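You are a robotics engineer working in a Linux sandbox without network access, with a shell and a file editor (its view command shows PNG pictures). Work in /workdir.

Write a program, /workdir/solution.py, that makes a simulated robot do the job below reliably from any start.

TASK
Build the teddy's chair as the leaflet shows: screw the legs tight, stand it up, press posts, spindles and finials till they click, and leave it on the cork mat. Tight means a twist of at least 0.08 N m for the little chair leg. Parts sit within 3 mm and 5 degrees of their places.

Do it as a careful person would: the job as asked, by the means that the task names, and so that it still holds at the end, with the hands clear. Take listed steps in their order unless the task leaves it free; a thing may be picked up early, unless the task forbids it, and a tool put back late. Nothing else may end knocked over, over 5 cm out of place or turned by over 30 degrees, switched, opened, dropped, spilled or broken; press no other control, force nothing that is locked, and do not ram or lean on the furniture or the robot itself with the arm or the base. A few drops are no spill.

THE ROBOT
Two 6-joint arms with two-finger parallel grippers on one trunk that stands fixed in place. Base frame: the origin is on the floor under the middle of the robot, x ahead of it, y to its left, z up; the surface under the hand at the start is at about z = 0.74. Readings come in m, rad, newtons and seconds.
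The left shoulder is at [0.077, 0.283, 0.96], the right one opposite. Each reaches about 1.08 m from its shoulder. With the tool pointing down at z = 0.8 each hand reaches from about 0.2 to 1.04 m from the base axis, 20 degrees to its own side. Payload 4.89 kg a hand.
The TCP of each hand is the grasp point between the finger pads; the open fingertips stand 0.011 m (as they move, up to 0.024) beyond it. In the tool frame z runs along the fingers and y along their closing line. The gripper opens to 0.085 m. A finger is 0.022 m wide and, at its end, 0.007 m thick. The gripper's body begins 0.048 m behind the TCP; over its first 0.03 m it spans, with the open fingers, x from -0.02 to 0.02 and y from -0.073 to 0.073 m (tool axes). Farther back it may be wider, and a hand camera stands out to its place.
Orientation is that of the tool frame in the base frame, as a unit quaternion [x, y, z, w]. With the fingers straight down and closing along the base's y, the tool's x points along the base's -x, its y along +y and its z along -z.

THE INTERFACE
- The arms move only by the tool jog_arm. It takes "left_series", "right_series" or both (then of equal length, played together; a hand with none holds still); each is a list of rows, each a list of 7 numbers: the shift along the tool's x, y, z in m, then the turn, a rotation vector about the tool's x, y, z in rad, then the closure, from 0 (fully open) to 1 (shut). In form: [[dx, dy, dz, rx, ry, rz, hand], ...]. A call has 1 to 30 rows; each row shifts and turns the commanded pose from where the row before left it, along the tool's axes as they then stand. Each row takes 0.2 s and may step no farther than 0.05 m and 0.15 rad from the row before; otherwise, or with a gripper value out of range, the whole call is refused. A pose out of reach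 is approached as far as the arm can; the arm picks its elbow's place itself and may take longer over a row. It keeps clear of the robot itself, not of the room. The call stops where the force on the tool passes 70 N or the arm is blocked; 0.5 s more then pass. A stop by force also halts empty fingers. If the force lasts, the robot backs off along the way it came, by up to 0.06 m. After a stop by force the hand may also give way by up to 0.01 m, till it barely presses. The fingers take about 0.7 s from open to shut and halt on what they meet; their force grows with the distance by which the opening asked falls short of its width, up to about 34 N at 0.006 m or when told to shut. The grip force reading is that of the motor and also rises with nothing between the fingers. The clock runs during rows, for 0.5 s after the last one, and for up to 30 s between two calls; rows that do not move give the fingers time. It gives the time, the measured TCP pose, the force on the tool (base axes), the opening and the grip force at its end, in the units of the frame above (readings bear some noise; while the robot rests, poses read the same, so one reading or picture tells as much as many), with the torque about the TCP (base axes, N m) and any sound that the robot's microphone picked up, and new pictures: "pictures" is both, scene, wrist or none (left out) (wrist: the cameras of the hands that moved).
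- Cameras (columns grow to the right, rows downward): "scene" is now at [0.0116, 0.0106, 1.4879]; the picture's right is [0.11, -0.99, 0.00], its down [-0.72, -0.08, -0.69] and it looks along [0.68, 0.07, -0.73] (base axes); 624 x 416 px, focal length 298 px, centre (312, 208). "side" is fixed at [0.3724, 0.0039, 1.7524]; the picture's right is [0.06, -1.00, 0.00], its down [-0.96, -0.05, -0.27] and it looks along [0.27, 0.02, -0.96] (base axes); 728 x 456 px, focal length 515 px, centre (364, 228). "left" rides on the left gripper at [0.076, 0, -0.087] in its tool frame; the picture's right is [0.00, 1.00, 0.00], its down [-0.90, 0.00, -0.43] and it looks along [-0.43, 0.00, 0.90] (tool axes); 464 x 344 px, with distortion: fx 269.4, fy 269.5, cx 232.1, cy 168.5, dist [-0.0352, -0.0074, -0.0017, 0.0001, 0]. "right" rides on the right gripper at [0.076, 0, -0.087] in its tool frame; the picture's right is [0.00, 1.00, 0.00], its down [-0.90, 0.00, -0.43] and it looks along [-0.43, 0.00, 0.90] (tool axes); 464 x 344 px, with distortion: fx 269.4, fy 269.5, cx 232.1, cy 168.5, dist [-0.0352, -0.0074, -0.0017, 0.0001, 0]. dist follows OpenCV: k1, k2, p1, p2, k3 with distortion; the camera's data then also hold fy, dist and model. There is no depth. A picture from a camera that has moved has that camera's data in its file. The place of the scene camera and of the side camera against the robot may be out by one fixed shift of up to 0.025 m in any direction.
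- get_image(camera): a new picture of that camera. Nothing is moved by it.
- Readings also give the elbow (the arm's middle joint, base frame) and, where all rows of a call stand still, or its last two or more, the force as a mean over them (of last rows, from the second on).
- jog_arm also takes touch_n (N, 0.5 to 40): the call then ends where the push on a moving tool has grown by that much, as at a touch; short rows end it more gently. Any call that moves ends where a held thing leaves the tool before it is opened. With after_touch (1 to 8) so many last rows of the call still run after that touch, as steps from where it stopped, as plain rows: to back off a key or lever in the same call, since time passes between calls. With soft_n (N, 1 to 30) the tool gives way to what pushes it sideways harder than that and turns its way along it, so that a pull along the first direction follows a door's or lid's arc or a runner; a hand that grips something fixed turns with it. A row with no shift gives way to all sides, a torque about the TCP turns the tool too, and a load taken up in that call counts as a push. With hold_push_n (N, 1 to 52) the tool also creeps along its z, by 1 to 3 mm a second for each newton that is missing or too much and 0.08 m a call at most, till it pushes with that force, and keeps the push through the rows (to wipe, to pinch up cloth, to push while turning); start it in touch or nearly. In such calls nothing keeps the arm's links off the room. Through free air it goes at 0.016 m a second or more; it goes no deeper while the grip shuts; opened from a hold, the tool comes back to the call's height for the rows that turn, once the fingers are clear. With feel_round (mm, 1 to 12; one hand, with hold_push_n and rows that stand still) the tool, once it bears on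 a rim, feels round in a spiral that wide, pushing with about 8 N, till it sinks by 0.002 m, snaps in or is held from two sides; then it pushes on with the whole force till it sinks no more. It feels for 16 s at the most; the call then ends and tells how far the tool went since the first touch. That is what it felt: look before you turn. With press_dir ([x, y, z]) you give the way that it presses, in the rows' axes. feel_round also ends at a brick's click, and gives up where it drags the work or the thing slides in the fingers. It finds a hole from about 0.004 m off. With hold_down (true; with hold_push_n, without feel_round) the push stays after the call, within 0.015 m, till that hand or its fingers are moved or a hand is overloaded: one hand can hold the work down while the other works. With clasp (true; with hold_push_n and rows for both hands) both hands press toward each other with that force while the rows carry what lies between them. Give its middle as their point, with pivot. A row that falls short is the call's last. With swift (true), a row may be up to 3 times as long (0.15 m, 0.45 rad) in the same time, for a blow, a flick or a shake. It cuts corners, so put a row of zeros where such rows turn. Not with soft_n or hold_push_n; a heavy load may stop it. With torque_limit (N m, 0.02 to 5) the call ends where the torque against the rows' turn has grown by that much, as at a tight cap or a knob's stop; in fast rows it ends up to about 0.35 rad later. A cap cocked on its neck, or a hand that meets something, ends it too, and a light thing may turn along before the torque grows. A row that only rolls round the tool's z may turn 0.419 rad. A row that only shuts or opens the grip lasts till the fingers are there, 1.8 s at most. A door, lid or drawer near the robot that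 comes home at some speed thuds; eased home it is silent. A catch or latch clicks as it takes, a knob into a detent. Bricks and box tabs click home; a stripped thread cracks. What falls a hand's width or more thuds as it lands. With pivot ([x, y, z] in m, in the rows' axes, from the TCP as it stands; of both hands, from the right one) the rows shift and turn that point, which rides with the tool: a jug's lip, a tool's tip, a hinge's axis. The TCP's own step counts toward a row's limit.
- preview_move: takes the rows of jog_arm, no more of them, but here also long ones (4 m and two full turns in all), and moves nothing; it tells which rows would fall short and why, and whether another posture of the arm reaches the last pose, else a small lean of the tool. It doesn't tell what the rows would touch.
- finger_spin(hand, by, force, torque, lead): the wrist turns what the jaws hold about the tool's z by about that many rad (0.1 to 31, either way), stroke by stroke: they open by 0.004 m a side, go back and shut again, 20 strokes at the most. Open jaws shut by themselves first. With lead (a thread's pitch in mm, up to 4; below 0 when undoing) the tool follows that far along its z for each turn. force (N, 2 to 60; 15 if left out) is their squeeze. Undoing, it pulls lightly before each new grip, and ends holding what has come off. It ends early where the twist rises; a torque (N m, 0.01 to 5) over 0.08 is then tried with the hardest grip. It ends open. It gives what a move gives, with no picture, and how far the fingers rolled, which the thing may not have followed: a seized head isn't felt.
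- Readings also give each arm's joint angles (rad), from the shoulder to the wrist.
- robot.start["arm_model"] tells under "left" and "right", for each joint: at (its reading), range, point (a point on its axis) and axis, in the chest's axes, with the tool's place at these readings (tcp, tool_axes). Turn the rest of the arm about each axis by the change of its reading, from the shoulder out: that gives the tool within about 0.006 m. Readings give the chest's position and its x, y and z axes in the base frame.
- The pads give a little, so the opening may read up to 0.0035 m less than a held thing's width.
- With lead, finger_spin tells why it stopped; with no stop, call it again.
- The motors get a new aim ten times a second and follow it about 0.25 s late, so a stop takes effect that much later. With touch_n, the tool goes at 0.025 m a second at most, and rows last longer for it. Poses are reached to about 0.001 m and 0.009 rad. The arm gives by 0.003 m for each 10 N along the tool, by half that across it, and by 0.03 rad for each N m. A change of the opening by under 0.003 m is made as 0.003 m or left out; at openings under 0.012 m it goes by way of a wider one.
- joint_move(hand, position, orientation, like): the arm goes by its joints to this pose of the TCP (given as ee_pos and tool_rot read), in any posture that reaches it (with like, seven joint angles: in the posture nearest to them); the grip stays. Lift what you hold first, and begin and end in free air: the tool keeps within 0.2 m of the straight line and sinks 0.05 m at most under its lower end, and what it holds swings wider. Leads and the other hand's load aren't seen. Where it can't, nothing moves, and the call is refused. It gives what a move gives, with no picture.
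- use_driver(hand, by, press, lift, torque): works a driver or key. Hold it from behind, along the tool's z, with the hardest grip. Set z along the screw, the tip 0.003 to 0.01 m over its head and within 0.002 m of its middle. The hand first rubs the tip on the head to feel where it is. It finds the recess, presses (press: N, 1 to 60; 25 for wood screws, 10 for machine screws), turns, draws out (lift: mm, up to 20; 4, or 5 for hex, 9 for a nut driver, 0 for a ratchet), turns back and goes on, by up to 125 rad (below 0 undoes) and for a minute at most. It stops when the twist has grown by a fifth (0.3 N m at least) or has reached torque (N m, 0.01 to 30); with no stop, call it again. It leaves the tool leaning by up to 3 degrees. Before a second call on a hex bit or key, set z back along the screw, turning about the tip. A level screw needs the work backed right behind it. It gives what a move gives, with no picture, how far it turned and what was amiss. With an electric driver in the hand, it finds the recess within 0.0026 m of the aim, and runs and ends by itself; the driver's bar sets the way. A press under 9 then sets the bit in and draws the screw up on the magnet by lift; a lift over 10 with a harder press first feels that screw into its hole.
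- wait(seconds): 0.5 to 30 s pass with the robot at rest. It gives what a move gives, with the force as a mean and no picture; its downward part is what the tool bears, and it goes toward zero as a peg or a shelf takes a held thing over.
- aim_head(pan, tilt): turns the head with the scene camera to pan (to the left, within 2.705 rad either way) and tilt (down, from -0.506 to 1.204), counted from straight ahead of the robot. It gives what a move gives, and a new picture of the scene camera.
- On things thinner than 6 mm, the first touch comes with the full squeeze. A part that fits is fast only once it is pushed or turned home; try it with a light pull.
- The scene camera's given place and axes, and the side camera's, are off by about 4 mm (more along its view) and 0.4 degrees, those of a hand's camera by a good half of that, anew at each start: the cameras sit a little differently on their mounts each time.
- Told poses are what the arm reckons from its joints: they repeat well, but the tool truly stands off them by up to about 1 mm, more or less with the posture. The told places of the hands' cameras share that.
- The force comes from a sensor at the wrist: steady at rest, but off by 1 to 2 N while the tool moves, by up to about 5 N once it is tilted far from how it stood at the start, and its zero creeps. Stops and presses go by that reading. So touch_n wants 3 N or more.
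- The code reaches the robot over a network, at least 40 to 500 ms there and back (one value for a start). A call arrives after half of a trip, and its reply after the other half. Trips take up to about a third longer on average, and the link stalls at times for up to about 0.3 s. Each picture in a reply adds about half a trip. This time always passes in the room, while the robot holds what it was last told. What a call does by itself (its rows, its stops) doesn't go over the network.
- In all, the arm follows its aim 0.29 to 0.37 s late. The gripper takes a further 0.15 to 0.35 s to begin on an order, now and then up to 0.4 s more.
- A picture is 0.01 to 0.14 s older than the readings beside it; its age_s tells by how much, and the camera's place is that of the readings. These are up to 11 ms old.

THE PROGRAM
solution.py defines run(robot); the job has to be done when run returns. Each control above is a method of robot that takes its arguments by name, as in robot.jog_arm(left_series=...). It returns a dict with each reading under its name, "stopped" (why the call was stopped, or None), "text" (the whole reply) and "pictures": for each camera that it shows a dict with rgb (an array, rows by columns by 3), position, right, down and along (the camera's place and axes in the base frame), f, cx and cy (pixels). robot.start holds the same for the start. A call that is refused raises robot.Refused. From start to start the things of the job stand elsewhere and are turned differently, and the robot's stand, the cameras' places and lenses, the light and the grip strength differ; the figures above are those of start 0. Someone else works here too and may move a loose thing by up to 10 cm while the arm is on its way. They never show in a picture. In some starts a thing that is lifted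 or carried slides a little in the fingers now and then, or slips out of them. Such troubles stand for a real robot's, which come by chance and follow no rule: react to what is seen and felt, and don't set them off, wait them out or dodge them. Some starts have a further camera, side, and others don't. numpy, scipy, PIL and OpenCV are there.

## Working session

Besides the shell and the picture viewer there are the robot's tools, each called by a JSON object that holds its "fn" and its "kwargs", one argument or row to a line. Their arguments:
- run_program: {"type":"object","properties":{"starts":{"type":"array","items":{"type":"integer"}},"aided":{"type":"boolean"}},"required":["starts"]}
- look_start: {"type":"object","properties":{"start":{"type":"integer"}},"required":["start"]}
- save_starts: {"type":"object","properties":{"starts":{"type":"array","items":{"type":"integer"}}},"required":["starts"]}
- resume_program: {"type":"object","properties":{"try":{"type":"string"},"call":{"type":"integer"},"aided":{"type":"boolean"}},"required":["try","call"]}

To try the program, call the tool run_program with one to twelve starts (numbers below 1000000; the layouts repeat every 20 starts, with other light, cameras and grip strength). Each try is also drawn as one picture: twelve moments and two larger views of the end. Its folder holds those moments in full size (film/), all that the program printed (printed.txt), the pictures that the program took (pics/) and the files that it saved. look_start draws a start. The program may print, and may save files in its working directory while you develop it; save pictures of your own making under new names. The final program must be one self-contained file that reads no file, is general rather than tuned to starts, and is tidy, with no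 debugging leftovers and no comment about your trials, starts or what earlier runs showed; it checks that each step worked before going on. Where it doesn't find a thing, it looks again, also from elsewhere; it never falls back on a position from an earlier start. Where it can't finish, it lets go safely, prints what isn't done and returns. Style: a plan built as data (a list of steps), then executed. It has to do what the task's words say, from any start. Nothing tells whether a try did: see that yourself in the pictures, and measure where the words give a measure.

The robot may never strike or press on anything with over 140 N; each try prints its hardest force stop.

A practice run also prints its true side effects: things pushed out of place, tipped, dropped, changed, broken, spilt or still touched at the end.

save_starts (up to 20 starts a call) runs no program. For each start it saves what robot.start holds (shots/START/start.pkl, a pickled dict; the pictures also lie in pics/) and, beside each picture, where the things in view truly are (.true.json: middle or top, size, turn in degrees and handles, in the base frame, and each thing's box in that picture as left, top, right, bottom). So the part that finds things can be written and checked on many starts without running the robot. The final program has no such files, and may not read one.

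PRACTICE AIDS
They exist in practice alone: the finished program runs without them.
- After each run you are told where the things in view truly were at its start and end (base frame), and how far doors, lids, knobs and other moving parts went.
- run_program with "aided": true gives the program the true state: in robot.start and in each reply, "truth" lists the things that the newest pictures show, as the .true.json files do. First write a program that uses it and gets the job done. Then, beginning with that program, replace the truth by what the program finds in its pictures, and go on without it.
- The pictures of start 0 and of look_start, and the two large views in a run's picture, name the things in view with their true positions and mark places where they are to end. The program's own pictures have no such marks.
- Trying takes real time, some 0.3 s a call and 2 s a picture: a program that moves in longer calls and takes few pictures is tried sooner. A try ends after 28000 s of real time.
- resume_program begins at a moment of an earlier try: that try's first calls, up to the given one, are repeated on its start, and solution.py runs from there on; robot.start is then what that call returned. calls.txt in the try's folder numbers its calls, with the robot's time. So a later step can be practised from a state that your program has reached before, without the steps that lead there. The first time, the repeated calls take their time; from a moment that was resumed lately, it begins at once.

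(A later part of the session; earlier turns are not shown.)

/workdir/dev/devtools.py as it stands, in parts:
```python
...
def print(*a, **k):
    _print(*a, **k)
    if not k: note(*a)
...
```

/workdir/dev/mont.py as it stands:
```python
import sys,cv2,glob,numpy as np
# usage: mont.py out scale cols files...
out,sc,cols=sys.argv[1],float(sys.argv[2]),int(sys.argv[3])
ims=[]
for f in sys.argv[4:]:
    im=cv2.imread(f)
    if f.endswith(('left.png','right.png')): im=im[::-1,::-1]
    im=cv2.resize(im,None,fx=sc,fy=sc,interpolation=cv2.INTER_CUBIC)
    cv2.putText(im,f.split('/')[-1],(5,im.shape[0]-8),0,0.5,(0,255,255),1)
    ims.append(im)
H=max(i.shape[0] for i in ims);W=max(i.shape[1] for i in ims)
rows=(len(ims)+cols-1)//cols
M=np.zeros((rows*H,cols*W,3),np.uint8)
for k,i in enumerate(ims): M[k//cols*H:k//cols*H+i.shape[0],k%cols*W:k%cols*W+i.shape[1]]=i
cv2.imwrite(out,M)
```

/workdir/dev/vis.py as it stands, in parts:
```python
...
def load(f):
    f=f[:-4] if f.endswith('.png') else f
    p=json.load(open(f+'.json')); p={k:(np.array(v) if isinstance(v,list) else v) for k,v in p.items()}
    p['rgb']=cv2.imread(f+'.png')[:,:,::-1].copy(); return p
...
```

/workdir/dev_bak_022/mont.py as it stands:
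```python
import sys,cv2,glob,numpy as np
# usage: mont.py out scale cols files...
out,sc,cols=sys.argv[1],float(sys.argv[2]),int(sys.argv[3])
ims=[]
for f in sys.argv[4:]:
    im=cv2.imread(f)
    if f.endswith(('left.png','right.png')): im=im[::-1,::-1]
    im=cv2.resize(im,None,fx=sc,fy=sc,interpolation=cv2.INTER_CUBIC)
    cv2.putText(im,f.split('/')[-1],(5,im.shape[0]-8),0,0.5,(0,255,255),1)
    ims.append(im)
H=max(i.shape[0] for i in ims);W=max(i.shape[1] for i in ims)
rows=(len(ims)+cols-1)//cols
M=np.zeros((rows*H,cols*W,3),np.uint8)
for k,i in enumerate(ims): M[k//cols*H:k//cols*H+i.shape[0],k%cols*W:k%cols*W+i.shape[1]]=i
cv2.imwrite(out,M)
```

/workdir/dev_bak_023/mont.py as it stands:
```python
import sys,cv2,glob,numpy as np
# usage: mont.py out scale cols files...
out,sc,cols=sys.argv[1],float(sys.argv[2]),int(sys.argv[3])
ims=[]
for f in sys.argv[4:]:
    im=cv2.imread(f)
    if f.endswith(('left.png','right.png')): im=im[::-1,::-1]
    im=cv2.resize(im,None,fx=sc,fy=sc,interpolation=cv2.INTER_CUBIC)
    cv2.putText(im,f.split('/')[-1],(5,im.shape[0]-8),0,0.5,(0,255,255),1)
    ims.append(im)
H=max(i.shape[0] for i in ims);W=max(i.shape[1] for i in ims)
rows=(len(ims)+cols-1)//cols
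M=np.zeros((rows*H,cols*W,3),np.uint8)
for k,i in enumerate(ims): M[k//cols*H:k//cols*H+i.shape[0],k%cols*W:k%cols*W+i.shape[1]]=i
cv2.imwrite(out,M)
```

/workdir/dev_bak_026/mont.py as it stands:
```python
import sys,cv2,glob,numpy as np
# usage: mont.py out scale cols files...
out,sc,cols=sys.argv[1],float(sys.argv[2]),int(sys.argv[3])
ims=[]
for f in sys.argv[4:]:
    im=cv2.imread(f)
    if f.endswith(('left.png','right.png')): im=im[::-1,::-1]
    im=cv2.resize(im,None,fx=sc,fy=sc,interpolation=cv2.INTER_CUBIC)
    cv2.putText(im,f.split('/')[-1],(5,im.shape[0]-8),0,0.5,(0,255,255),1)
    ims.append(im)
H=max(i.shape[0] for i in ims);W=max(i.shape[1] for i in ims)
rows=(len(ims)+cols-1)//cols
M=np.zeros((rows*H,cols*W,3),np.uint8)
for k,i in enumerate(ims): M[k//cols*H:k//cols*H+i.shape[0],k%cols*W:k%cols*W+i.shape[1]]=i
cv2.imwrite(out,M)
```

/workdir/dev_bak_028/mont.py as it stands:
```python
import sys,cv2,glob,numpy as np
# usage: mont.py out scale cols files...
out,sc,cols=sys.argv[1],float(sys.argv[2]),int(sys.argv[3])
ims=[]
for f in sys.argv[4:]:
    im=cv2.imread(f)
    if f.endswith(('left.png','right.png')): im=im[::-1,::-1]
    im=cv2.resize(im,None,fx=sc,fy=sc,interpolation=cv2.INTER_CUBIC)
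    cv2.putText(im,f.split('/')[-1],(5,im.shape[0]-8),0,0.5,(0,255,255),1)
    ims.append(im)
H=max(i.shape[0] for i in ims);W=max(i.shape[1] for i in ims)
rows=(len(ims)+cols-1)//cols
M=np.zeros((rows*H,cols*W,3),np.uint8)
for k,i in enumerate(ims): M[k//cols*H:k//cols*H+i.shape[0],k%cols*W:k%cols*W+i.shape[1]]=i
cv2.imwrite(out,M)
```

```bash
cd /workdir && P=runs/028_start45/pics; python3 dev/mont.py tmp/b.png 1.0 4 $P/442_right.png $P/454_right.png $P/456_right.png $P/531_right.png $P/544_right.png $P/555_right.png $P/570_left.png $P/572_left.png $P/584_right.png $P/586_right.png $P/599_right.png $P/612_right.png $P/614_right.png $P/616_right.png $P/622_right.png $P/637_left.png $P/639_left.png $P/649_right.png $P/651_right.png $P/665_right.png
```

```text
(no output)
```

View /workdir/tmp/b.png

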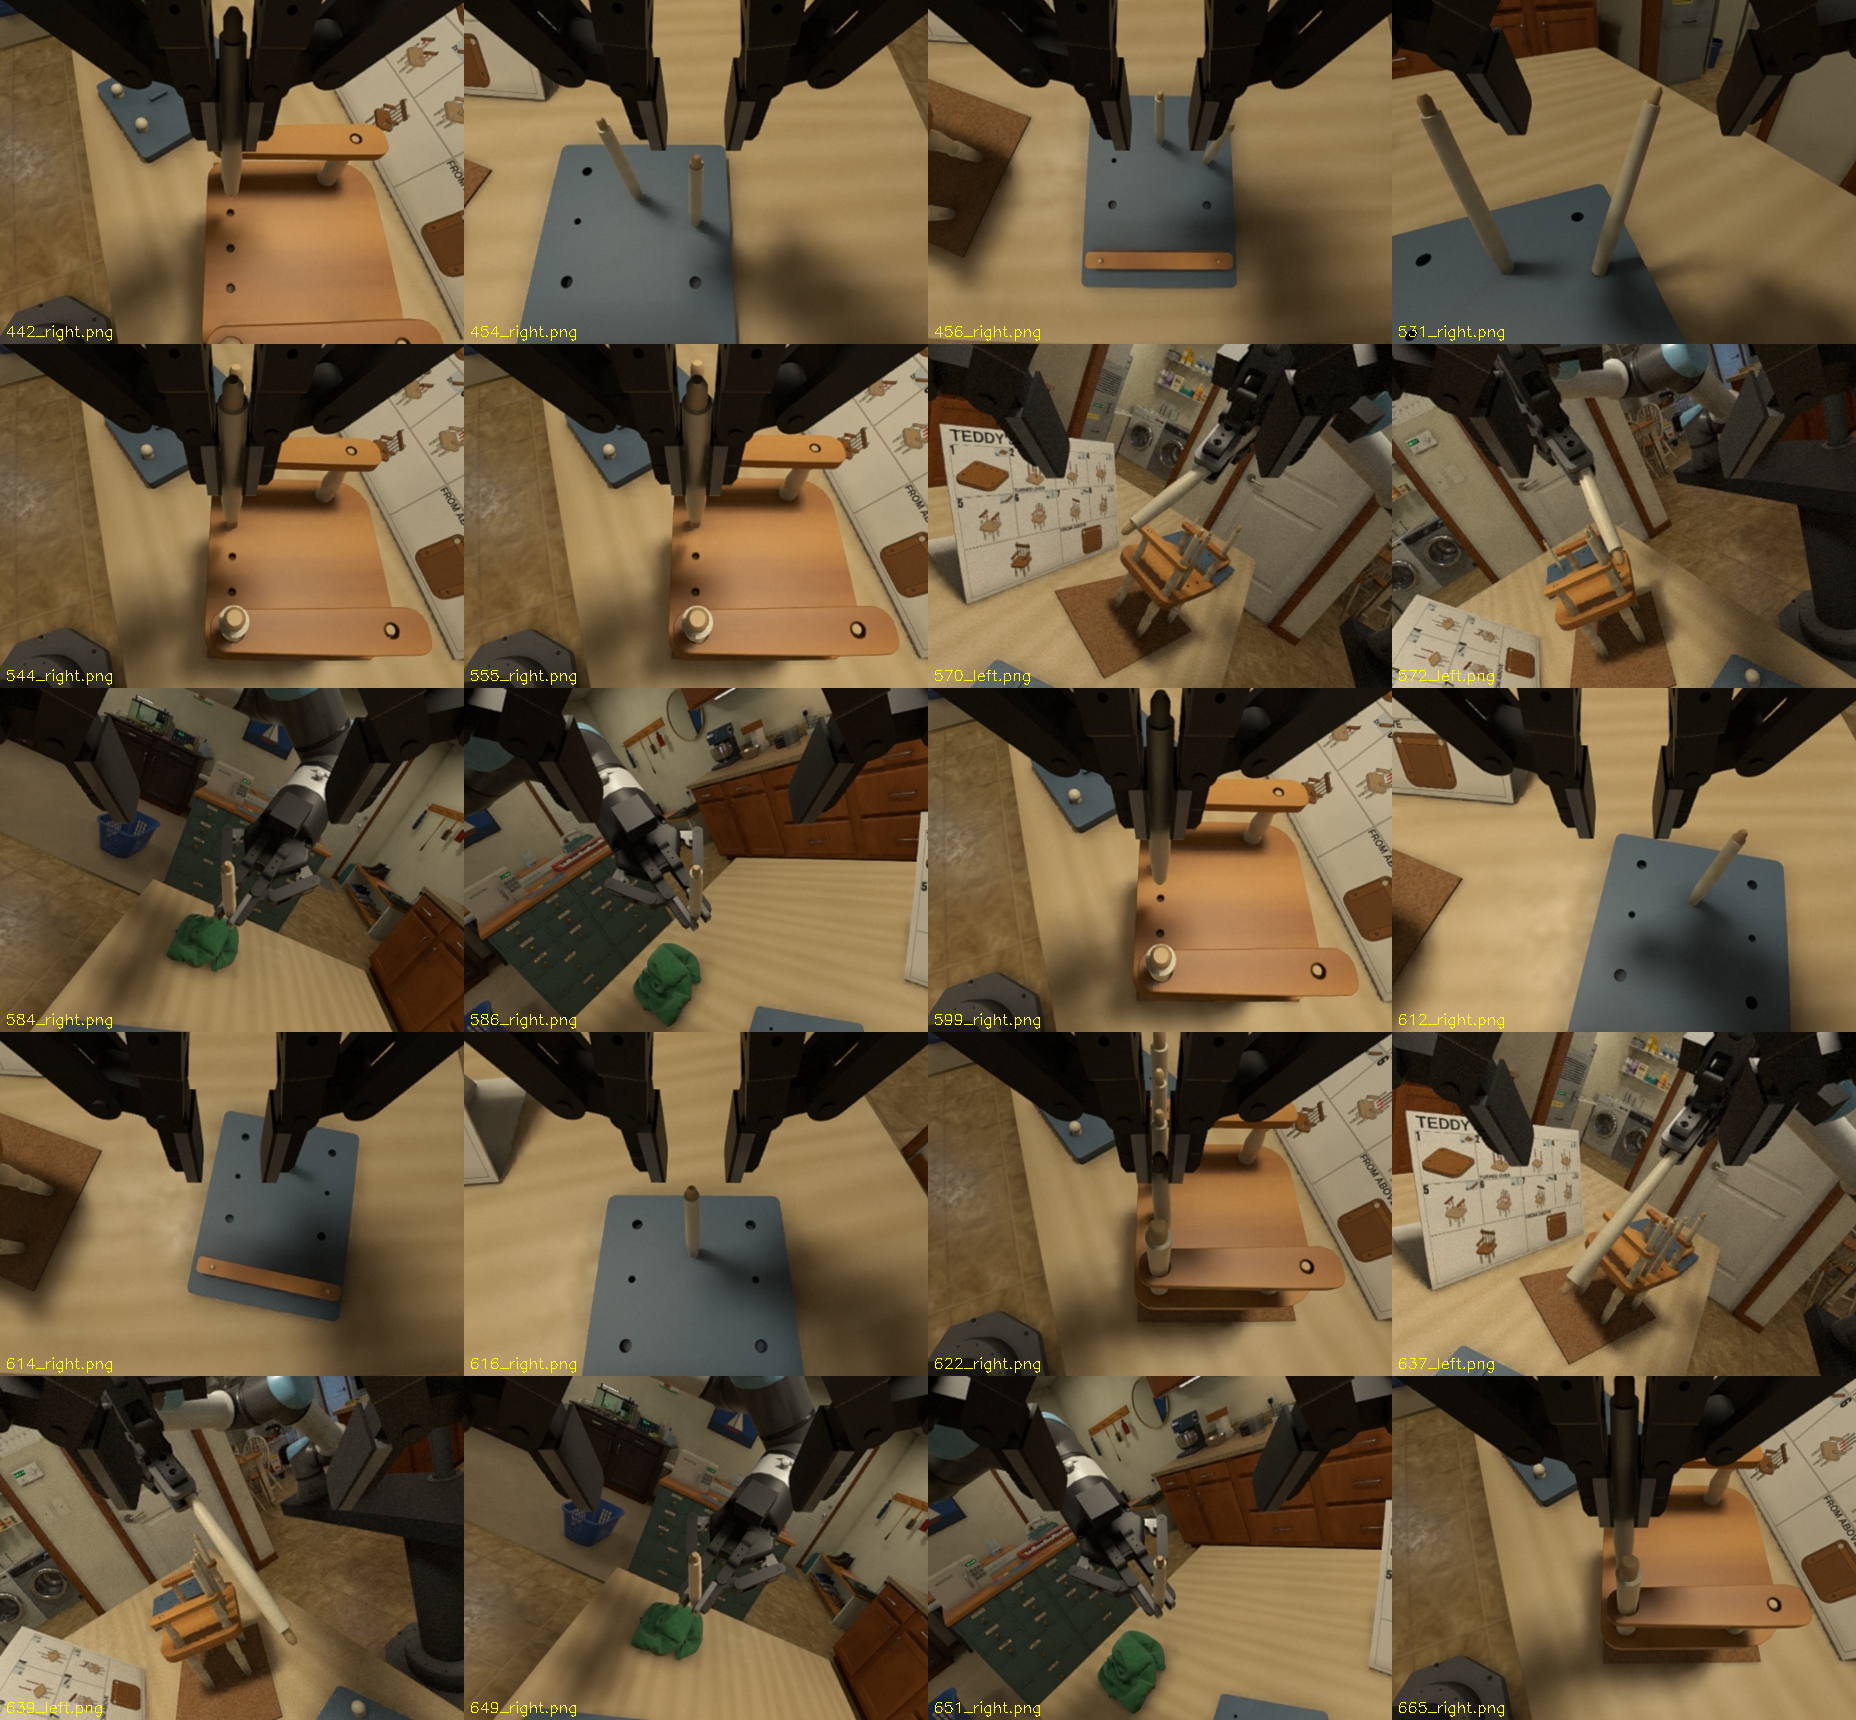

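```bash
cd /workdir && sed -n 95,505p dev/p1_vision.py; cat dev/vis.py | head -40
```

```text
    def tilt(self):
        return np.degrees(np.arccos(np.clip(self.axes[2, 2], -1, 1)))


def pointing_down(yaw=0.0, pitch=0.0):
    """Tool axes with the camera looking toward yaw and the fingers swung that way by pitch."""
    return turn("z", yaw) @ turn("y", 180 - pitch)


# ---------------------------------------------------------------- pictures

CAMERA_PLACE = mm(76, 0, -87)
CAMERA_AXES = np.array([[0, 1, 0], [-0.90254, 0, -0.43061], [-0.43061, 0, 0.90254]]).T
GAZE = turn("y", -19.5) @ UP
RED = np.array([1.0, 0.0, 0.0])
WARM = np.array([1.0, 0.0, -1.0])


def outlook(point, yaw, pitch, distance):
    """The tool's frame from which its camera sees the point at this distance, clear of the fingers."""
    axes = pointing_down(yaw, pitch)
    return Frame(point - axes @ (CAMERA_PLACE + distance * GAZE), axes)


class View:
    """A picture with its camera. A hand camera's view also knows the tool and its opening."""

    def __init__(self, picture, tool=None, mount=None, opening=None):
        self.rgb = np.asarray(picture["rgb"], np.float32)
        self.focal = np.array([picture["f"], picture.get("fy", picture["f"])])
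        self.centre = np.array([picture["cx"], picture["cy"]])
        self.lens = np.array(picture.get("dist", np.zeros(5)), float)
        axes = np.array([picture[key] for key in ("right", "down", "along")], float).T
        self.camera = Frame(picture["position"], Rotation.from_matrix(axes).as_matrix())
        self.tool, self.opening = None, opening
        if tool is not None:
            self.tool = Frame(tool.origin, self.camera.axes @ CAMERA_AXES.T)
            self.camera = self.tool @ mount

    def project(self, points, camera=None):
        local = (camera or self.camera).local(points)
        depth = np.maximum(local[..., 2], 1e-6)
        x, y = np.clip(local[..., 0] / depth, -2, 2), np.clip(local[..., 1] / depth, -2, 2)
        k1, k2, p1, p2, k3 = self.lens
        square = x * x + y * y
        gain = 1 + np.minimum(square, 2) * (k1 + np.minimum(square, 2) * (k2 + k3))
        bent = np.stack([x * gain + 2 * p1 * x * y + p2 * (square + 2 * x * x),
                         y * gain + p1 * (square + 2 * y * y) + 2 * p2 * x * y], axis=-1)
        return self.centre + self.focal * bent

    def colours(self, points):
        pixels = self.project(points)
        where = [pixels[..., 1], pixels[..., 0]]
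        return np.stack([map_coordinates(self.rgb[..., c], where, order=1, mode="nearest")
                         for c in range(3)], axis=-1)

    def shows(self, points, margin=2):
        """Whether the points lie in the picture and are not behind the fingers."""
        pixels = self.project(points)
        size = np.array(self.rgb.shape[1::-1]) - 1
        seen = np.all((pixels >= margin) & (pixels <= size - margin), axis=-1)
        if self.tool is None:
            return seen
        eye = self.tool.local(self.camera.origin)
        ray = self.tool.local(points) - eye
        for face in mm(13, 0, -13):
            share = (face - eye[0]) / np.minimum(ray[..., 0], -1e-6)
            side = np.abs(eye[1] + share * ray[..., 1]) - self.opening / 2
            back = 27 * MM - (eye[2] + share * ray[..., 2])
            seen &= ~((share < 1) & (back > 0) & (side > -2 * MM) & (side < 12 * MM + 0.7 * back))
        return seen

    def rays(self, pixels):
        matrix = np.array([[self.focal[0], 0, self.centre[0]], [0, self.focal[1], self.centre[1]], [0, 0, 1]])
        flat = cv2.undistortPoints(np.array(pixels, float).reshape(-1, 1, 2), matrix, self.lens)[:, 0]
        return unit(np.c_[flat, np.ones(len(flat))] @ self.camera.axes.T).reshape(*np.shape(pixels)[:-1], 3)

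    @cached_property
    def all_rays(self):
        return self.rays(np.stack(np.indices(self.rgb.shape[:2])[::-1], axis=-1))

    @cached_property
    def clear(self):
        """For each pixel, whether it shows the room and not the fingers."""
        return self.shows(self.camera.origin + 0.3 * self.all_rays)

    @cached_property
    def edges(self):
        """For each pixel a complex number: up to 1 at a clear edge, at twice its normal's angle."""
        logs = cv2.GaussianBlur(np.log(self.rgb + 16), (0, 0), 0.8)
        slope = np.gradient(logs, axis=1) + 1j * np.gradient(logs, axis=0)
        field = np.sum(slope ** 2, axis=-1) / (np.sum(np.abs(slope) ** 2, axis=-1) + 0.03 ** 2) * self.clear
        real, imaginary = (cv2.GaussianBlur(part, (0, 0), 0.7) for part in (field.real, field.imag))
        return real + 1j * imaginary

    def read(self, image, pixels):
        """The image's values at these pixels, or at its border where they lie beyond."""
        columns, rows = np.moveaxis(np.clip(np.rint(pixels), 0, np.array(image.shape[1::-1]) - 1).astype(int), -1, 0)
        return image[rows, columns]

    def pixel_size(self, points):
        return np.linalg.norm(points - self.camera.origin, axis=-1) / self.focal[0]


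class Map:
    """A view redrawn from straight above, true to scale in the plane of its centre."""

    def __init__(self, view, centre, half, cell):
        self.cell = cell
        counts = np.round(np.broadcast_to(half, 2) / cell).astype(int)
        x, y = np.mgrid[-counts[0]:counts[0] + 1, -counts[1]:counts[1] + 1] * cell
        self.points = centre + np.stack([x, y, np.zeros_like(x)], axis=-1)
        self.rgb = view.colours(self.points)
        self.seen = view.shows(self.points)


def tints(rgb):
    """Blue and green against red, on a log scale: shade hardly changes them."""
    logs = np.log(rgb + 6.0)
    return logs[..., 2] - logs[..., 0], logs[..., 1] - logs[..., 0]


def match_rectangle(chart, mask, size):
    """The level frame of the rectangle that best covers the mask, and the share it fills."""
    image = np.where(chart.seen, np.where(mask, 1.0, -1.0), 0.0).astype(np.float32)
    reach = int((np.hypot(*size) / 2 + 20 * MM) / chart.cell)
    x, y = np.mgrid[-reach:reach + 1, -reach:reach + 1] * chart.cell
    best = (-np.inf, None)
    for yaw in np.arange(-90, 90, 3.0):
        cos, sin = np.cos(np.radians(yaw)), np.sin(np.radians(yaw))
        outside = np.maximum(np.abs(x * cos + y * sin) - size[0] / 2,
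                             np.abs(y * cos - x * sin) - size[1] / 2)
        inner, rim = outside < 0, (outside >= 0) & (outside < 15 * MM)
        kernel = (inner / inner.sum() - 0.5 * rim / rim.sum()).astype(np.float32)
        score = cv2.filter2D(image, -1, kernel, borderType=cv2.BORDER_CONSTANT)
        peak = np.unravel_index(np.argmax(score), score.shape)
        if score[peak] > best[0]:
            best = (score[peak], Frame.level(chart.points[peak], yaw))
    return best[1], (best[0] + 0.5) / 2


# ---------------------------------------------------------------- shapes

# Points on an outline. The key is the colour mix that drops on the outer side; without a key
# any change of colour counts.
Edges = namedtuple("Edges", "points tangents outward key")


def only(edges, keep):
    return Edges(*(column[keep] for column in edges[:3]), edges.key)


def placed_edges(shape, frame, eye):
    return [Edges(frame(edges.points), edges.tangents @ frame.axes.T, edges.outward @ frame.axes.T, edges.key)
            for edges in shape.edges(frame.local(eye))]


def box_distance(first, second):
    """The signed distance from a rectangle, given how far points lie beyond two of its sides."""
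    return np.hypot(np.maximum(first, 0), np.maximum(second, 0)) + np.minimum(np.maximum(first, second), 0)


class Board:
    """A flat piece. Corners are x, y, radius, anticlockwise; holes and bores are x, y, radius.

    Holes show as dark spots, while the room is seen through bores. Pegs are shapes with frames.
    """

    def __init__(self, corners, bottom, top, holes=(), bores=(), pegs=(), key=None, spacing=4 * MM):
        self.bottom, self.top = bottom, top
        self.centre = UP * (bottom + top) / 2
        self.half = np.r_[corners[:, :2].max(axis=0), (top - bottom) / 2]
        self.rounding = corners[:2, 2]
        self.holes, self.bores, self.pegs, self.key = holes, bores, pegs, key
        middles = corners[:, :2] - np.sign(corners[:, :2]) * corners[:, 2:]
        rim = []
        for k, radius in enumerate(corners[:, 2]):
            start = np.arctan2(*np.sign(corners[k, 1::-1])) - np.pi / 4
            for angle in np.arange(start, start + np.pi / 2, spacing / radius):
                normal = np.array([np.cos(angle), np.sin(angle)])
                rim.append([*middles[k] + radius * normal, top, *normal, 0])
            normal = np.array([-np.sin(start), np.cos(start)])
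            first, last = (middles[n % 4] + corners[n % 4, 2] * normal for n in (k, k + 1))
            for share in np.arange(0, 1, spacing / np.linalg.norm(last - first)):
                rim.append([*first + share * (last - first), top, *normal, 0])
        self.rim, self.normals = np.split(np.array(rim), 2, axis=1)
        self.side = self.rim[self.normals[:, 1] > 1e-6][:, :2].T
        self.side = self.side[:, np.argsort(self.side[0])]

    @staticmethod
    def ring(x, y, radius, z, key):
        angles = np.linspace(0, 2 * np.pi, int(6 * radius / MM), endpoint=False)
        radial = np.c_[np.cos(angles), np.sin(angles), np.zeros(len(angles))]
        return Edges([x, y, z] + radius * radial, np.cross(UP, radial), -radial, key)

    def edges(self, eye):
        points = self.rim.copy()
        points[np.sum((eye - points) * self.normals, axis=1) > 0, 2] = self.bottom
        found = [Edges(points, np.cross(UP, self.normals), self.normals, self.key)]
        found += [self.ring(*hole, self.top, RED) for hole in self.holes]
        for bore in self.bores:
            upper, lower = (self.ring(*bore, z, None) for z in (self.top, self.bottom))
            found.append(only(upper, np.sum((eye - upper.points) * upper.outward, axis=1) < 0))
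            found.append(lower)
        for peg in self.pegs:
            found += placed_edges(*peg, eye)
        return found

    def distance(self, points):
        excess = np.abs(points - self.centre) - self.half
        radius = np.where(points[..., 0] > 0, *self.rounding)
        return box_distance(box_distance(excess[..., 0] + radius, excess[..., 1] + radius) - radius, excess[..., 2])

    def holds(self, points, margin):
        x, y, z = np.moveaxis(points, -1, 0)
        inside = (np.abs(y) < np.interp(x, *self.side, -1, -1) + margin)
        inside &= (z > self.bottom - margin) & (z < self.top + margin)
        for across, along, bore in self.bores:
            inside &= np.hypot(x - across, y - along) > bore - margin
        return inside


class Lathe:
    """A turned piece. The profile lists height and radius from the bottom up."""

    def __init__(self, profile, spacing=2.5 * MM):
        self.heights, self.radii = np.transpose(profile)
        self.bottom, self.top, self.spacing = self.heights[0], self.heights[-1], spacing
        self.centre = UP * (self.bottom + self.top) / 2
        self.half = np.array([self.radii.max(), self.radii.max(), (self.top - self.bottom) / 2])
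        path = np.array([[self.bottom, 0], *profile, [self.top, 0]])
        along = np.r_[0, np.cumsum(np.linalg.norm(np.diff(path, axis=0), axis=1))]
        fine = np.arange(0, along[-1], 0.02 * MM)
        z, r = (gaussian_filter1d(np.interp(fine, along, column), 20) for column in path.T)
        lean = np.arctan2(-np.gradient(r), np.gradient(z))
        effort = (0.7 * fine + 30 * MM * np.r_[0, np.cumsum(np.abs(np.diff(lean)))]) / spacing
        picks = np.searchsorted(effort, np.arange(1, effort[-1] - 1))
        self.path = z[picks], r[picks], lean[picks]

    def edges(self, eye):
        z, r, lean = self.path
        cosine = (r + np.tan(lean) * (z - eye[2])) / np.hypot(*eye[:2])
        k = np.tile(np.flatnonzero(np.abs(cosine) < 1), 2)
        angle = np.arctan2(eye[1], eye[0]) + np.arccos(cosine[k]) * np.repeat([1, -1], len(k) // 2)
        radial = np.c_[np.cos(angle), np.sin(angle), np.zeros(len(k))]
        points = r[k, None] * radial + z[k, None] * UP
        outward = np.cos(lean[k, None]) * radial + np.sin(lean[k, None]) * UP
        spread = np.unique(np.round(points / self.spacing), axis=0, return_index=True)[1]
        return [only(Edges(points, np.cross(outward, unit(points - eye)), outward, None), spread)]

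    def distance(self, points):
        return box_distance(np.hypot(points[..., 0], points[..., 1]) - self.half[0],
                            np.abs(points[..., 2] - self.centre[2]) - self.half[2])

    def holds(self, points, margin):
        radius = np.interp(points[..., 2], self.heights, self.radii + margin, 0, 0)
        return np.hypot(points[..., 0], points[..., 1]) < radius


class Model:
    """Shapes at their frames, and blinds: solids in the base frame that hide what lies behind them."""

    SIGHT = np.r_[mm(*np.arange(-14, 14, 0.7)), mm(*np.arange(14, 240, 3))]

    def __init__(self, members, blinds=(), groups=slice(None)):
        self.members, self.blinds, self.groups = list(members), list(blinds), groups

    @classmethod
    def of(cls, shape, blinds=(), groups=slice(None)):
        return cls([(shape, Frame())], blinds, groups)

    def outline(self, frame, eye):
        """The Edges, in the model's frame, that are seen from eye when it stands at this frame."""
        eye, solids = frame.local(eye), self.members + [(shape, frame.inverse() @ at) for shape, at in self.blinds]
        return [only(edges, ~self.hidden(edges, eye, solids, own)) for own, member in enumerate(self.members)
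                for edges in placed_edges(*member, eye)[self.groups]]

    def hidden(self, edges, eye, solids, own):
        starts, rays = edges.points + 0.4 * MM * edges.outward, unit(eye - edges.points)
        hidden = np.zeros(len(starts), bool)
        for k, (shape, frame) in enumerate(solids):
            behind = k == own and isinstance(shape, Lathe)
            sight = self.SIGHT if behind else self.SIGHT[self.SIGHT > 0]
            near = meets(shape, frame.local(starts), rays @ frame.axes, 2 * MM)
            lines = frame.local(starts[near])[:, None] + sight[:, None] * (rays[near] @ frame.axes)[:, None]
            hidden[near] |= shape.holds(lines, 0.0 if k == own else 0.6 * MM).any(axis=1)
        return hidden


def box_corners(shape, frame, margin=0.0):
    return frame(shape.centre + np.array(list(itertools.product((-1, 1), repeat=3))) * (shape.half + margin))


def meets(shape, starts, rays, margin=0.0):
    """Whether rays from these starts pass through the box round the shape."""
    rays = np.where(np.abs(rays) < 1e-9, 1e-9, rays)
    middle, half = (shape.centre - starts) / rays, (shape.half + margin) / np.abs(rays)
    return np.maximum((middle - half).max(axis=-1), 0) < (middle + half).min(axis=-1)


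def in_sight(solids, points, eye, margin=0.0):
    """Whether none of the solids stands between eye and the points."""
    rays = eye - points
    return ~np.any([meets(shape, frame.local(points), rays @ frame.axes, margin) for shape, frame in solids], axis=0)


def clearance(solids, points, radii=0.0):
    """The least room between balls about the points and the solids, which are shapes with frames."""
    return min((np.min(shape.distance(frame.local(points)) - radii) for shape, frame in solids), default=1.0)


def lift_needed(solids, points, radii):
    """For each row of points, how far balls about them must rise to pass over the solids."""
    lifts = []
    for shape, frame in solids:
        heights = box_corners(shape, frame)[:, 2]
        levels = [heights.mean()] if frame.tilt < 5 else np.linspace(heights.min(), heights.max(), 5)
        beside = np.min([shape.distance(frame.local(points * [1, 1, 0] + UP * level)) for level in levels], axis=0)
        lifts.append(np.where(beside < radii, heights.max() + radii - points[..., 2], -np.inf))
    return np.max(lifts, axis=(0, 2))


# ---------------------------------------------------------------- finding shapes in pictures

Fit = namedtuple("Fit", "frame share shares")
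SHIFT = (0, 1)
LEVEL = (0, 1, 5)
FLOATING = (0, 1, 2, 5)


def grid(*spans, step):
    """All shifts up to the given spans along x, y and z."""
    lines = [np.arange(-int(span / step), int(span / step) + 1) * step for span in spans]
    return np.stack(np.meshgrid(*lines), axis=-1).reshape(-1, 3)


def rate_outline(views, model, frame, shifts):
    """For each shift of the frame, how well the outline runs along edges of the views: 0 to 1."""
    total = 0.0
    for view in views:
        edges = model.outline(frame, view.camera.origin)
        points = frame(np.concatenate([e.points for e in edges]))
        tangents = np.concatenate([e.tangents for e in edges]) @ frame.axes.T
        run = (view.project(points + MM * tangents) - view.project(points)) @ [1, 1j]
        wanted = np.exp(-2j * np.angle(run)) / max(len(run), 1)
        total -= np.concatenate([(view.read(view.edges, view.project(points + batch[:, None])) @ wanted).real
                                 for batch in np.array_split(shifts, 1 + len(shifts) // 50)])
    return total / len(views)


def search_outline(views, model, frames, shifts):
    """The best of the frames with the best of the shifts, and its rating."""
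    ratings = np.array([rate_outline(views, model, frame, shifts) for frame in frames])
    k, n = np.unravel_index(np.argmax(ratings), ratings.shape)
    return frames[k].shifted(shifts[n]), ratings[k, n]


def find_level(views, model, guess, span, turning, free=LEVEL):
    """Fits a thing that stands level within span and turning (degrees) of the guess."""
    frames = [guess @ Frame.level((0, 0, 0), yaw) for yaw in np.arange(-(turning // 2), turning // 2 + 1) * 2]
    frame, _ = search_outline(views, model, frames, grid(span, span, 0, step=max(1.5 * MM, span / 40)))
    return fit_outline(views, model, frame, free if turning else SHIFT, reaches=(3, 2, 1.2))


def measure_edges(view, frame, edges, reach):
    """For each edge point: its place, the way across it, and the offset and strength found."""
    points = frame(edges.points)
    across = unit(np.cross(points - view.camera.origin, edges.tangents @ frame.axes.T))
    across *= np.sign(np.sum(across * (edges.outward @ frame.axes.T), axis=1))[:, None]
    pixel = view.pixel_size(points)
    count = int(np.ceil(3 * reach / view.pixel_size(frame.origin))) + 2
    step = (reach / (count - 2))
    line = points[:, None] + np.arange(-count - 4, count + 5)[:, None] * step * across[:, None]
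    slope = -gaussian_filter1d(view.colours(line), 1.5, axis=1, order=1)[:, 4:-4]
    slope = np.linalg.norm(slope, axis=-1) if edges.key is None else slope @ edges.key
    peak = 1 + np.argmax(slope[:, 1:-1], axis=1)
    low, mid, high = (slope[np.arange(len(peak)), peak + k] for k in (-1, 0, 1))
    bend = np.minimum(low - 2 * mid + high, -1e-6)
    offset = (peak - count + np.clip((low - high) / (2 * bend), -1, 1)) * step
    strength = np.where((mid >= low) & (mid >= high), mid * pixel / step, 0)
    seen = view.shows(line[:, count + 4 + np.array([-4, 0, 4])]).all(axis=1)
    return points, across, offset, strength, pixel, seen


def fit_outline(views, model, frame, free=LEVEL, reaches=(4, 2, 1.2), faint=3.0):
    """Moves frame along and about the free axes (0-2, 3-5) until the model lies on edges."""
    free = list(free)
    for reach in mm(*reaches):
        found = [(k, measure_edges(view, frame, edges, reach)) for view in views
                 for k, edges in enumerate(model.outline(frame, view.camera.origin))]
        group = np.concatenate([np.full(len(m[0]), k) for k, m in found])
        points, across, offset, strength, pixel, seen = (
            np.concatenate(column) for column in zip(*(m for _, m in found)))
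        usable = seen & (strength > faint)
        motion = np.c_[across, np.cross(points - frame.origin, across)]
        motion = np.c_[motion[:, :3] @ frame.axes, motion[:, 3:] @ frame.axes][:, free]
        swell = np.eye(found[-1][0] + 1)[group]
        design, wanted = np.c_[motion, swell] / pixel[:, None], offset / pixel
        prior = np.diag([1 / (10 * MM) if axis < 3 else 1 / 0.1 for axis in free]
                        + [1 / (0.15 * MM)] * swell.shape[1])
        change = np.zeros(design.shape[1])
        for width in np.geomspace(max(reach / np.median(pixel), 0.6), 0.4, 8):
            weight = usable / (1 + ((wanted - design @ change) / width) ** 2) ** 2
            normal = design.T @ (design * weight[:, None]) + prior ** 2
            change = np.linalg.solve(normal, design.T @ (weight * wanted))
        twist = np.zeros(6)
        twist[free] = change[:len(free)]
        frame = frame @ Frame(twist[:3], Rotation.from_rotvec(twist[3:]).as_matrix())
    good = usable & (np.abs(wanted - design @ change) < 0.8)
    shares = (good @ swell) / np.maximum(seen @ swell, 0.5 * swell.sum(axis=0) + 0.1)
    return Fit(frame, good.sum() / max(seen.sum(), 0.3 * len(seen), 1), shares)
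import numpy as np, cv2, json
np.set_printoptions(precision=4, suppress=True, linewidth=200)
def load(f):
    f=f[:-4] if f.endswith('.png') else f
    p=json.load(open(f+'.json')); p={k:(np.array(v) if isinstance(v,list) else v) for k,v in p.items()}
    p['rgb']=cv2.imread(f+'.png')[:,:,::-1].copy(); return p
def proj(p,P):
    d=np.asarray(P,float)-p['position']
    z=d@p['along']; x=d@p['right']/z; y=d@p['down']/z
    if 'dist' in p:
        k1,k2,p1,p2,k3=p['dist']; r=x*x+y*y; k=1+r*(k1+r*(k2+r*k3))
        x,y=x*k+2*p1*x*y+p2*(r+2*x*x), y*k+p1*(r+2*y*y)+2*p2*x*y
    return np.stack([p['cx']+p['f']*x,p['cy']+p.get('fy',p['f'])*y],-1)
def ray(p,uv):
    K=np.array([[p['f'],0,p['cx']],[0,p.get('fy',p['f']),p['cy']],[0,0,1.]])
    q=cv2.undistortPoints(np.array(uv,float).reshape(-1,1,2),K,np.array(p.get('dist',np.zeros(5)),float)).reshape(-1,2)
    return q[:,:1]*p['right']+q[:,1:]*p['down']+p['along']
def ortho(p,o,ex,ey,xr,yr,res=0.00025,grid=0.01,off=0.0):
    xs=np.arange(xr[0],xr[1],res); ys=np.arange(yr[1],yr[0],-res)
    P=np.array(o)+xs[None,:,None]*np.array(ex)+ys[:,None,None]*np.array(ey)
    uv=(proj(p,P)-off).astype(np.float32)
    im=cv2.remap(p['rgb'][:,:,::-1].copy(),uv[...,0],uv[...,1],cv2.INTER_CUBIC)
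    if grid:
        ov=im.copy()
        for g in np.arange(np.ceil(xr[0]/grid),xr[1]/grid):
            u=int(round((g*grid-xr[0])/res)); cv2.line(ov,(u,0),(u,im.shape[0]),(255,255,0),1); cv2.putText(im,'%d'%round(g*grid*1000),(u-10,12),0,0.35,(255,255,255),1)
        for g in np.arange(np.ceil(yr[0]/grid),yr[1]/grid):
            v=int(round((yr[1]-g*grid)/res)); cv2.line(ov,(0,v),(im.shape[1],v),(255,255,0),1); cv2.putText(im,'%d'%round(g*grid*1000),(0,v+4),0,0.35,(255,255,255),1)
        im=cv2.addWeighted(im,0.8,ov,0.2,0)
    return im
def sheet(out,ims,cols=2):
    rows=[ims[i:i+cols] for i in range(0,len(ims),cols)]
    W=max(sum(i.shape[1] for i in r) for r in rows); H=sum(max(i.shape[0] for i in r) for r in rows)
    M=np.zeros((H,W,3),np.uint8); y=0
    for r in rows:
        x=0
        for i in r: M[y:y+i.shape[0],x:x+i.shape[1]]=i; x+=i.shape[1]
        y+=max(i.shape[0] for i in r)
    cv2.imwrite(out,M)
from scipy.spatial.transform import Rotation as Rot
```

```bash
cd /workdir && python3 - <<'E'
import re,glob,collections,numpy as np
S=collections.defaultdict(list)
for f in sorted(glob.glob('runs/02[2-6]_start*/log.txt')):
    step=None
    for l in open(f):
        m=re.match(r'#(\d+) t=[\d.]+ STEP (\d+)',l)
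        if m: step=int(m[2])
        m=re.match(r'#(\d+) t=[\d.]+ part ([a-z ]+) ([\d.]+) (.*)',l)
        if m: S[(step,m[2])].append((float(m[3]),f[5:16],m[1]))
for k in sorted(S): 
    v=sorted(S[k]); print(k,len(v),'median',v[len(v)//2][0],v[:4])
E
grep -h " tray [0-9]" runs/026_*/log.txt | awk '{print $4}' | sort -n | head -20 | tr '\n' ' '
```

```text
(5, 'leg') 36 median 0.93 [(0.59, '022_start15', '36'), (0.82, '022_start11', '36'), (0.83, '022_start17', '36'), (0.83, '023_start23', '36')]
(7, 'leg') 32 median 0.94 [(0.16, '022_start15', '181'), (0.82, '023_start22', '101'), (0.83, '023_start30', '156'), (0.88, '022_start17', '79')]
(8, 'leg') 31 median 0.89 [(0.74, '022_start18', '135'), (0.75, '026_start39', '126'), (0.76, '026_start38', '137'), (0.78, '023_start26', '168')]
(9, 'leg') 30 median 0.9 [(0.74, '022_start18', '174'), (0.77, '022_start17', '172'), (0.78, '023_start26', '231'), (0.79, '026_start39', '165')]
(11, 'back post') 28 median 0.8 [(0.7, '026_start43', '231'), (0.72, '022_start8/', '262'), (0.74, '023_start23', '321'), (0.74, '026_start33', '241')]
(12, 'back post') 28 median 0.85 [(0.71, '026_start40', '263'), (0.75, '026_start42', '273'), (0.77, '022_start17', '276'), (0.79, '023_start25', '408')]
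(13, 'short post') 26 median 0.85 [(0.68, '023_start22', '367'), (0.71, '026_start33', '280'), (0.72, '022_start17', '296'), (0.73, '026_start36', '273')]
(14, 'short post') 26 median 0.88 [(0.64, '026_start33', '310'), (0.67, '026_start36', '293'), (0.7, '026_start37', '289'), (0.73, '023_start22', '400')]
(15, 'armrest') 25 median 0.85 [(0.81, '023_start22', '417'), (0.82, '022_start17', '382'), (0.83, '023_start28', '510'), (0.83, '026_start37', '310')]
(16, 'armrest') 25 median 0.89 [(0.22, '026_start35', '504'), (0.85, '022_start14', '486'), (0.85, '023_start22', '452'), (0.85, '023_start25', '626')]
(17, 'spindle') 25 median 0.75 [(0.56, '023_start30', '644'), (0.57, '026_start41', '431'), (0.58, '026_start39', '421'), (0.6, '023_start23', '738')]
(18, 'spindle') 21 median 0.89 [(0.58, '026_start43', '403'), (0.6, '026_start33', '442'), (0.65, '026_start39', '440'), (0.69, '026_start37', '417')]
(19, 'spindle') 20 median 0.85 [(0.58, '026_start43', '423'), (0.64, '026_start39', '462'), (0.67, '023_start25', '768'), (0.69, '023_start27', '2046')]
(20, 'top rail') 19 median 0.9 [(0.34, '023_start27', '2078'), (0.87, '026_start34', '432'), (0.87, '026_start44', '594'), (0.88, '023_start25', '785')]
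(21, 'finial') 19 median 0.88 [(0.72, '023_start22', '662'), (0.78, '026_start42', '474'), (0.79, '023_start28', '682'), (0.82, '026_start34', '450')]
(22, 'finial') 19 median 0.89 [(0.79, '023_start22', '686'), (0.83, '026_start43', '478'), (0.83, '026_start44', '631'), (0.84, '026_start42', '493')]
0.59 0.85 0.9 0.92 0.92 0.93 0.93 0.93 0.93 0.95 0.95 0.95 0.95 0.95 0.96 0.96 0.96 0.97 0.98 0.98 
```

```bash
cd /workdir && python3 - <<'E'
import pickle,numpy as np
s=pickle.load(open('shots/0/start.pkl','rb'))
print([k for k in s])
for j in s['arm_model']['left'].items(): print(j)
E
sed -n 1,94p dev/p1_vision.py
```

```text
['stopped', 'text', 'time_s', 'left_ee_pos', 'left_tool_rot', 'left_force', 'left_ft_torque', 'left_gripper_width', 'left_grip_force', 'left_joint angles', 'left_elbow', 'right_ee_pos', 'right_tool_rot', 'right_force', 'right_ft_torque', 'right_gripper_width', 'right_grip_force', 'right_joint angles', 'right_elbow', 'chest position', 'chest axes', 'head pan, tilt', 'pictures', 'arm_model']
('at', [-0.12095, 0.30351, 0.0, 1.53659, 1.84045, 1.5708, -0.1213])
('range', [[-2.96706, 2.96706], [-1.65806, 1.95477], [0.0, 0.0], [0.03491, 2.86234], [-1.15192, 4.76475], [-2.96706, 2.96706], [-3.05433, 3.05433]])
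('point', [[0.06, 0.42, 0.0], [0.0767, 0.283, 0.0], [0.0767, 0.283, 0.0], [0.187, 0.4284, 0.4056], [0.5621, 0.474, 0.3012], [0.5774, 0.3479, 0.3012], [0.6767, 0.36, 0.2013]])
('axis', [[0.0, 0.0, -1.0], [-0.1207, 0.9927, 0.0], [0.0, 0.0, 0.0], [-0.1207, 0.9927, 0.0], [0.1207, -0.9927, 0.0], [0.9927, 0.1207, 0.0002], [-0.0002, -0.0001, 1.0]])
('slides', [False, False, False, False, False, False, False])
('tcp', [0.6767, 0.36, 0.0592])
('tool_axes', [[-1.0, 0.0002, -0.0002], [0.0002, 1.0, 0.0001], [0.0002, 0.0001, -1.0]])
"""Builds the teddy's chair with two arms, guided by the hand cameras and the wrist sensors."""

import itertools
import re
from collections import namedtuple
from functools import cached_property, lru_cache

import cv2
import numpy as np
from scipy.ndimage import gaussian_filter1d, map_coordinates
from scipy.optimize import least_squares
from scipy.spatial.distance import cdist
from scipy.spatial.transform import Rotation, Slerp

MM = 0.001
UP = np.array([0.0, 0.0, 1.0])


class Trouble(Exception):
    """A step did not work."""


def check(condition, complaint):
    if not condition:
        raise Trouble(complaint)


# ---------------------------------------------------------------- geometry

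def turn(axis, degrees):
    return Rotation.from_euler(axis, degrees, degrees=True).as_matrix()


def unit(vectors):
    return vectors / np.linalg.norm(vectors, axis=-1, keepdims=True)


def mm(*values):
    return np.array(values, float) * MM


def wrap(degrees, period=360.0):
    return (degrees + period / 2) % period - period / 2


class Frame:
    """A place and a set of axes; calling it takes local points to the outer frame."""

    def __init__(self, origin=(0.0, 0.0, 0.0), axes=np.eye(3)):
        self.origin = np.array(origin, float)
        self.axes = np.array(axes, float)

    @classmethod
    def level(cls, origin, yaw=0.0):
        return cls(origin, turn("z", yaw))

    def __call__(self, points):
        return np.asarray(points, float) @ self.axes.T + self.origin

    def __matmul__(self, other):
        return Frame(self(other.origin), self.axes @ other.axes)

    def local(self, points):
        return (np.asarray(points, float) - self.origin) @ self.axes

    def inverse(self):
        return Frame(-self.origin @ self.axes, self.axes.T)

    def shifted(self, shift):
        return Frame(self.origin + shift, self.axes)

    def raised(self, height):
        return self.shifted(UP * height)

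    def at_height(self, z):
        return self.raised(z - self.origin[2])

    def turned(self, axis, degrees):
        return Frame(self.origin, self.axes @ turn(axis, degrees))

    def backed(self, distance):
        return self.shifted(-distance * self.axes[:, 2])

    def angle_to(self, other):
        return np.degrees(Rotation.from_matrix(self.axes.T @ other.axes).magnitude())

    def distance_to(self, other):
        return np.linalg.norm(self.origin - other.origin)

    @property
    def yaw(self):
        return np.degrees(np.arctan2(-self.axes[0, 1], self.axes[1, 1]))

    @property
```

```bash
cd /workdir && sed -n 350,360p runs/028_start51/calls.txt; sed -n 396,405p runs/028_start51/calls.txt; cat > solution.py <<'E'
def run(robot):
    s = robot.start
    print({k: s[k] for k in s if k.startswith("left_") and "joint" not in k and "elbow" not in k}, s.get("stopped"))
    print([l for l in s["text"].split("\n") if "heard" in l or "left the" in l])
    for _ in range(3):
        r = robot.get_image(camera="scene")
        print(r.get("time_s"), [(t["name"], t.get("centre", t.get("top")), t["yaw"], t.get("tilt")) for t in r.get("truth", []) if any(w in t["name"] for w in ("armrest", "finial"))])
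E
```

```text
350 798.3 s jog_arm
351 799.5 s jog_arm
352 804.4 s jog_arm
353 805.4 s jog_arm
354 807.0 s jog_arm
355 809.5 s jog_arm
356 811.5 s jog_arm
357 813.4 s jog_arm
358 815.8 s jog_arm
359 817.5 s wait
360 819.1 s wait
396 928.8 s jog_arm
397 939.9 s jog_arm
398 941.7 s jog_arm
399 944.9 s jog_arm
400 946.5 s jog_arm
401 948.2 s jog_arm
402 950.0 s jog_arm
403 952.8 s jog_arm
404 954.5 s wait
405 956.2 s wait
```

{"fn": "resume_program", "kwargs": {
  "try": "028_start51",
  "call": 358,
  "aided": true
}}

```text
start 51: the program ran to its end; ended at 817 s after 3 calls; force stops 0; side effects: wc finial1 on the floor; picture: runs/040_start51/film.png
truly, at the start (base frame, m): cork mat top [0.66, -0.006, 0.744], turned -111.0 degrees; little chair seat middle [0.66, -0.006, 0.753], turned 69.0 degrees; armrest middle [0.751, 0.299, 0.773], turned -80.0 degrees; armrest middle [0.647, 0.37, 0.773], turned 10.0 degrees; top rail middle [0.58, -0.305, 0.777], turned -90.0 degrees; little chair leg middle [0.769, 0.427, 0.818], turned -80.0 degrees; little chair leg middle [0.78, 0.363, 0.818], turned -80.0 degrees; little chair leg middle [0.705, 0.416, 0.818], turned -80.0 degrees; little chair leg middle [0.716, 0.352, 0.818], turned -80.0 degrees; back post middle [0.76, -0.245, 0.824], turned -90.0 degrees; back post middle [0.76, -0.365, 0.824], turned -90.0 degrees; short arm post middle [0.645, -0.245, 0.789], turned -90.0 degrees; short arm post middle [0.645, -0.365, 0.789], turned -90.0 degrees; back spindle middle [0.703, -0.245, 0.821], turned -90.0 degrees; back spindle middle [0.73, -0.305, 0.821], turned -90.0 degrees; back spindle middle [0.703, -0.365, 0.821], turned -90.0 degrees
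truly, at the end (base frame, m): cork mat top [0.662, -0.006, 0.744], turned -111.0 degrees; little chair seat middle [0.666, -0.006, 0.878], turned 68.0 degrees; armrest middle [0.663, 0.287, 0.769], turned -80.0 degrees; armrest middle [0.634, -0.064, 0.952], turned 68.0 degrees; top rail middle [0.58, -0.305, 0.777], turned -90.0 degrees; little chair leg middle [0.645, 0.055, 0.811], turned -119.0 degrees; little chair leg middle [0.686, -0.066, 0.811], turned -122.0 degrees; little chair leg middle [0.609, -0.034, 0.811], turned -123.0 degrees; little chair leg middle [0.723, 0.023, 0.811], turned -121.0 degrees; back post middle [0.637, 0.077, 0.951], turned -112.0 degrees; back post middle [0.587, -0.045, 0.951], turned -112.0 degrees; short arm post middle [0.723, 0.042, 0.916], turned 158.0 degrees; short arm post middle [0.673, -0.08, 0.916], turned -22.0 degrees; back spindle middle [0.703, -0.245, 0.821], turned -90.0 degrees; back spindle middle [0.73, -0.305, 0.821], turned -90.0 degrees; back spindle middle [0.703, -0.365, 0.821], turned -90.0 degrees
{'left_ee_pos': [0.7221, 0.3698, 1.0716], 'left_tool_rot': [-0.088, 0.996, 0.0, 0.001], 'left_force': [-0.7, -0.8, -0.3], 'left_ft_torque': [0.12, -0.11, 0.0], 'left_gripper_width': 0.0, 'left_grip_force': 24.7} stopped in row 8 (left hand): the held thing left the tool; the commanded pose is now the measured one
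['heard: thud', 'stopped in row 8 (left hand): the held thing left the tool; the commanded pose is now the measured one']
None [('armrest', [0.663, 0.287, 0.769], -80.0, 4), ('armrest', [0.634, -0.064, 0.952], 68.0, 0)]
None [('armrest', [0.663, 0.287, 0.769], -80.0, 4), ('armrest', [0.634, -0.064, 0.952], 68.0, 0)]
None [('armrest', [0.663, 0.287, 0.769], -80.0, 4), ('armrest', [0.634, -0.064, 0.952], 68.0, 0)]
```

```bash
cd /workdir && cp tmp/sol_keep.py solution.py; sed -n 1000,1022p runs/028_start51/calls.txt | tr '\n' ';'; P=runs/028_start51/pics; ls $P | grep png | sort -n | awk -F_ '$1>=1070 && $1<=1170' | tr '\n' ' '
```

```text
1000 2588.0 s jog_arm;1001 2593.0 s jog_arm;1002 2594.0 s jog_arm;1003 2598.5 s jog_arm;1004 2599.6 s jog_arm;1005 2604.2 s jog_arm;1006 2610.0 s jog_arm;1007 2611.0 s jog_arm;1008 2618.0 s jog_arm;1009 2620.2 s jog_arm;1010 2621.2 s jog_arm;1011 2627.5 s jog_arm;1012 2631.7 s jog_arm;1013 2632.8 s jog_arm;1014 2637.7 s jog_arm;1015 2638.7 s jog_arm;1016 2646.9 s jog_arm;1017 2648.3 s jog_arm;1018 2650.0 s wait;1019 2651.7 s jog_arm;1020 2653.7 s jog_arm;1021 2655.3 s wait;1022 2656.9 s jog_arm;1071_left.png 1073_left.png 1076_right.png 1079_right.png 1082_left.png 1084_left.png 1095_left.png 1098_left.png 1101_right.png 1104_left.png 1106_left.png 1108_left.png 1110_left.png 1112_left.png 1114_left.png 1117_right.png 1119_right.png 1121_right.png 1123_right.png 1125_right.png 1127_right.png 1129_right.png 1132_right.png 1136_left.png 1138_left.png 1140_left.png 1143_left.png 1156_right.png 1159_left.png 1161_left.png 1163_left.png 1165_left.png 1167_left.png 1169_left.png 
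```

```bash
cd /workdir && P=runs/028_start51/pics; python3 dev/mont.py tmp/b.png 1.0 4 $P/1073_left.png $P/1076_right.png $P/1079_right.png $P/1082_left.png $P/1084_left.png $P/1095_left.png $P/1098_left.png $P/1101_right.png $P/1106_left.png $P/1108_left.png $P/1132_right.png $P/1136_left.png $P/1138_left.png $P/1140_left.png $P/1143_left.png $P/1156_right.png; for n in 1082_left 1084_left 1095_left 1098_left 1136_left 1138_left 1140_left 1143_left; do python3 -c "
import json;d=json.load(open('$P/$n.json'));print('$n',d['position'],d['along'])"; done
```

```text
1082_left [0.7851, 0.2994, 0.9992] [0.7704, 0.0012, -0.6376]
1084_left [0.9295, 0.4679, 0.9495] [0.3834, -0.6699, -0.6358]
1095_left [0.7081, 0.0655, 1.0303] [0.0901, 0.1565, -0.9835]
1098_left [0.8454, 0.1508, 1.047] [-0.6659, -0.3871, -0.6378]
1136_left [0.8101, 0.1564, 1.0521] [-0.6685, -0.3868, -0.6352]
1138_left [0.6616, 0.0871, 1.1154] [0.1622, -0.0942, -0.9823]
1140_left [0.2028, -0.0307, 0.8664] [0.5057, 0.0023, -0.8627]
1143_left [0.3079, 0.0531, 0.838] [-0.3796, -0.6696, -0.6384]
```

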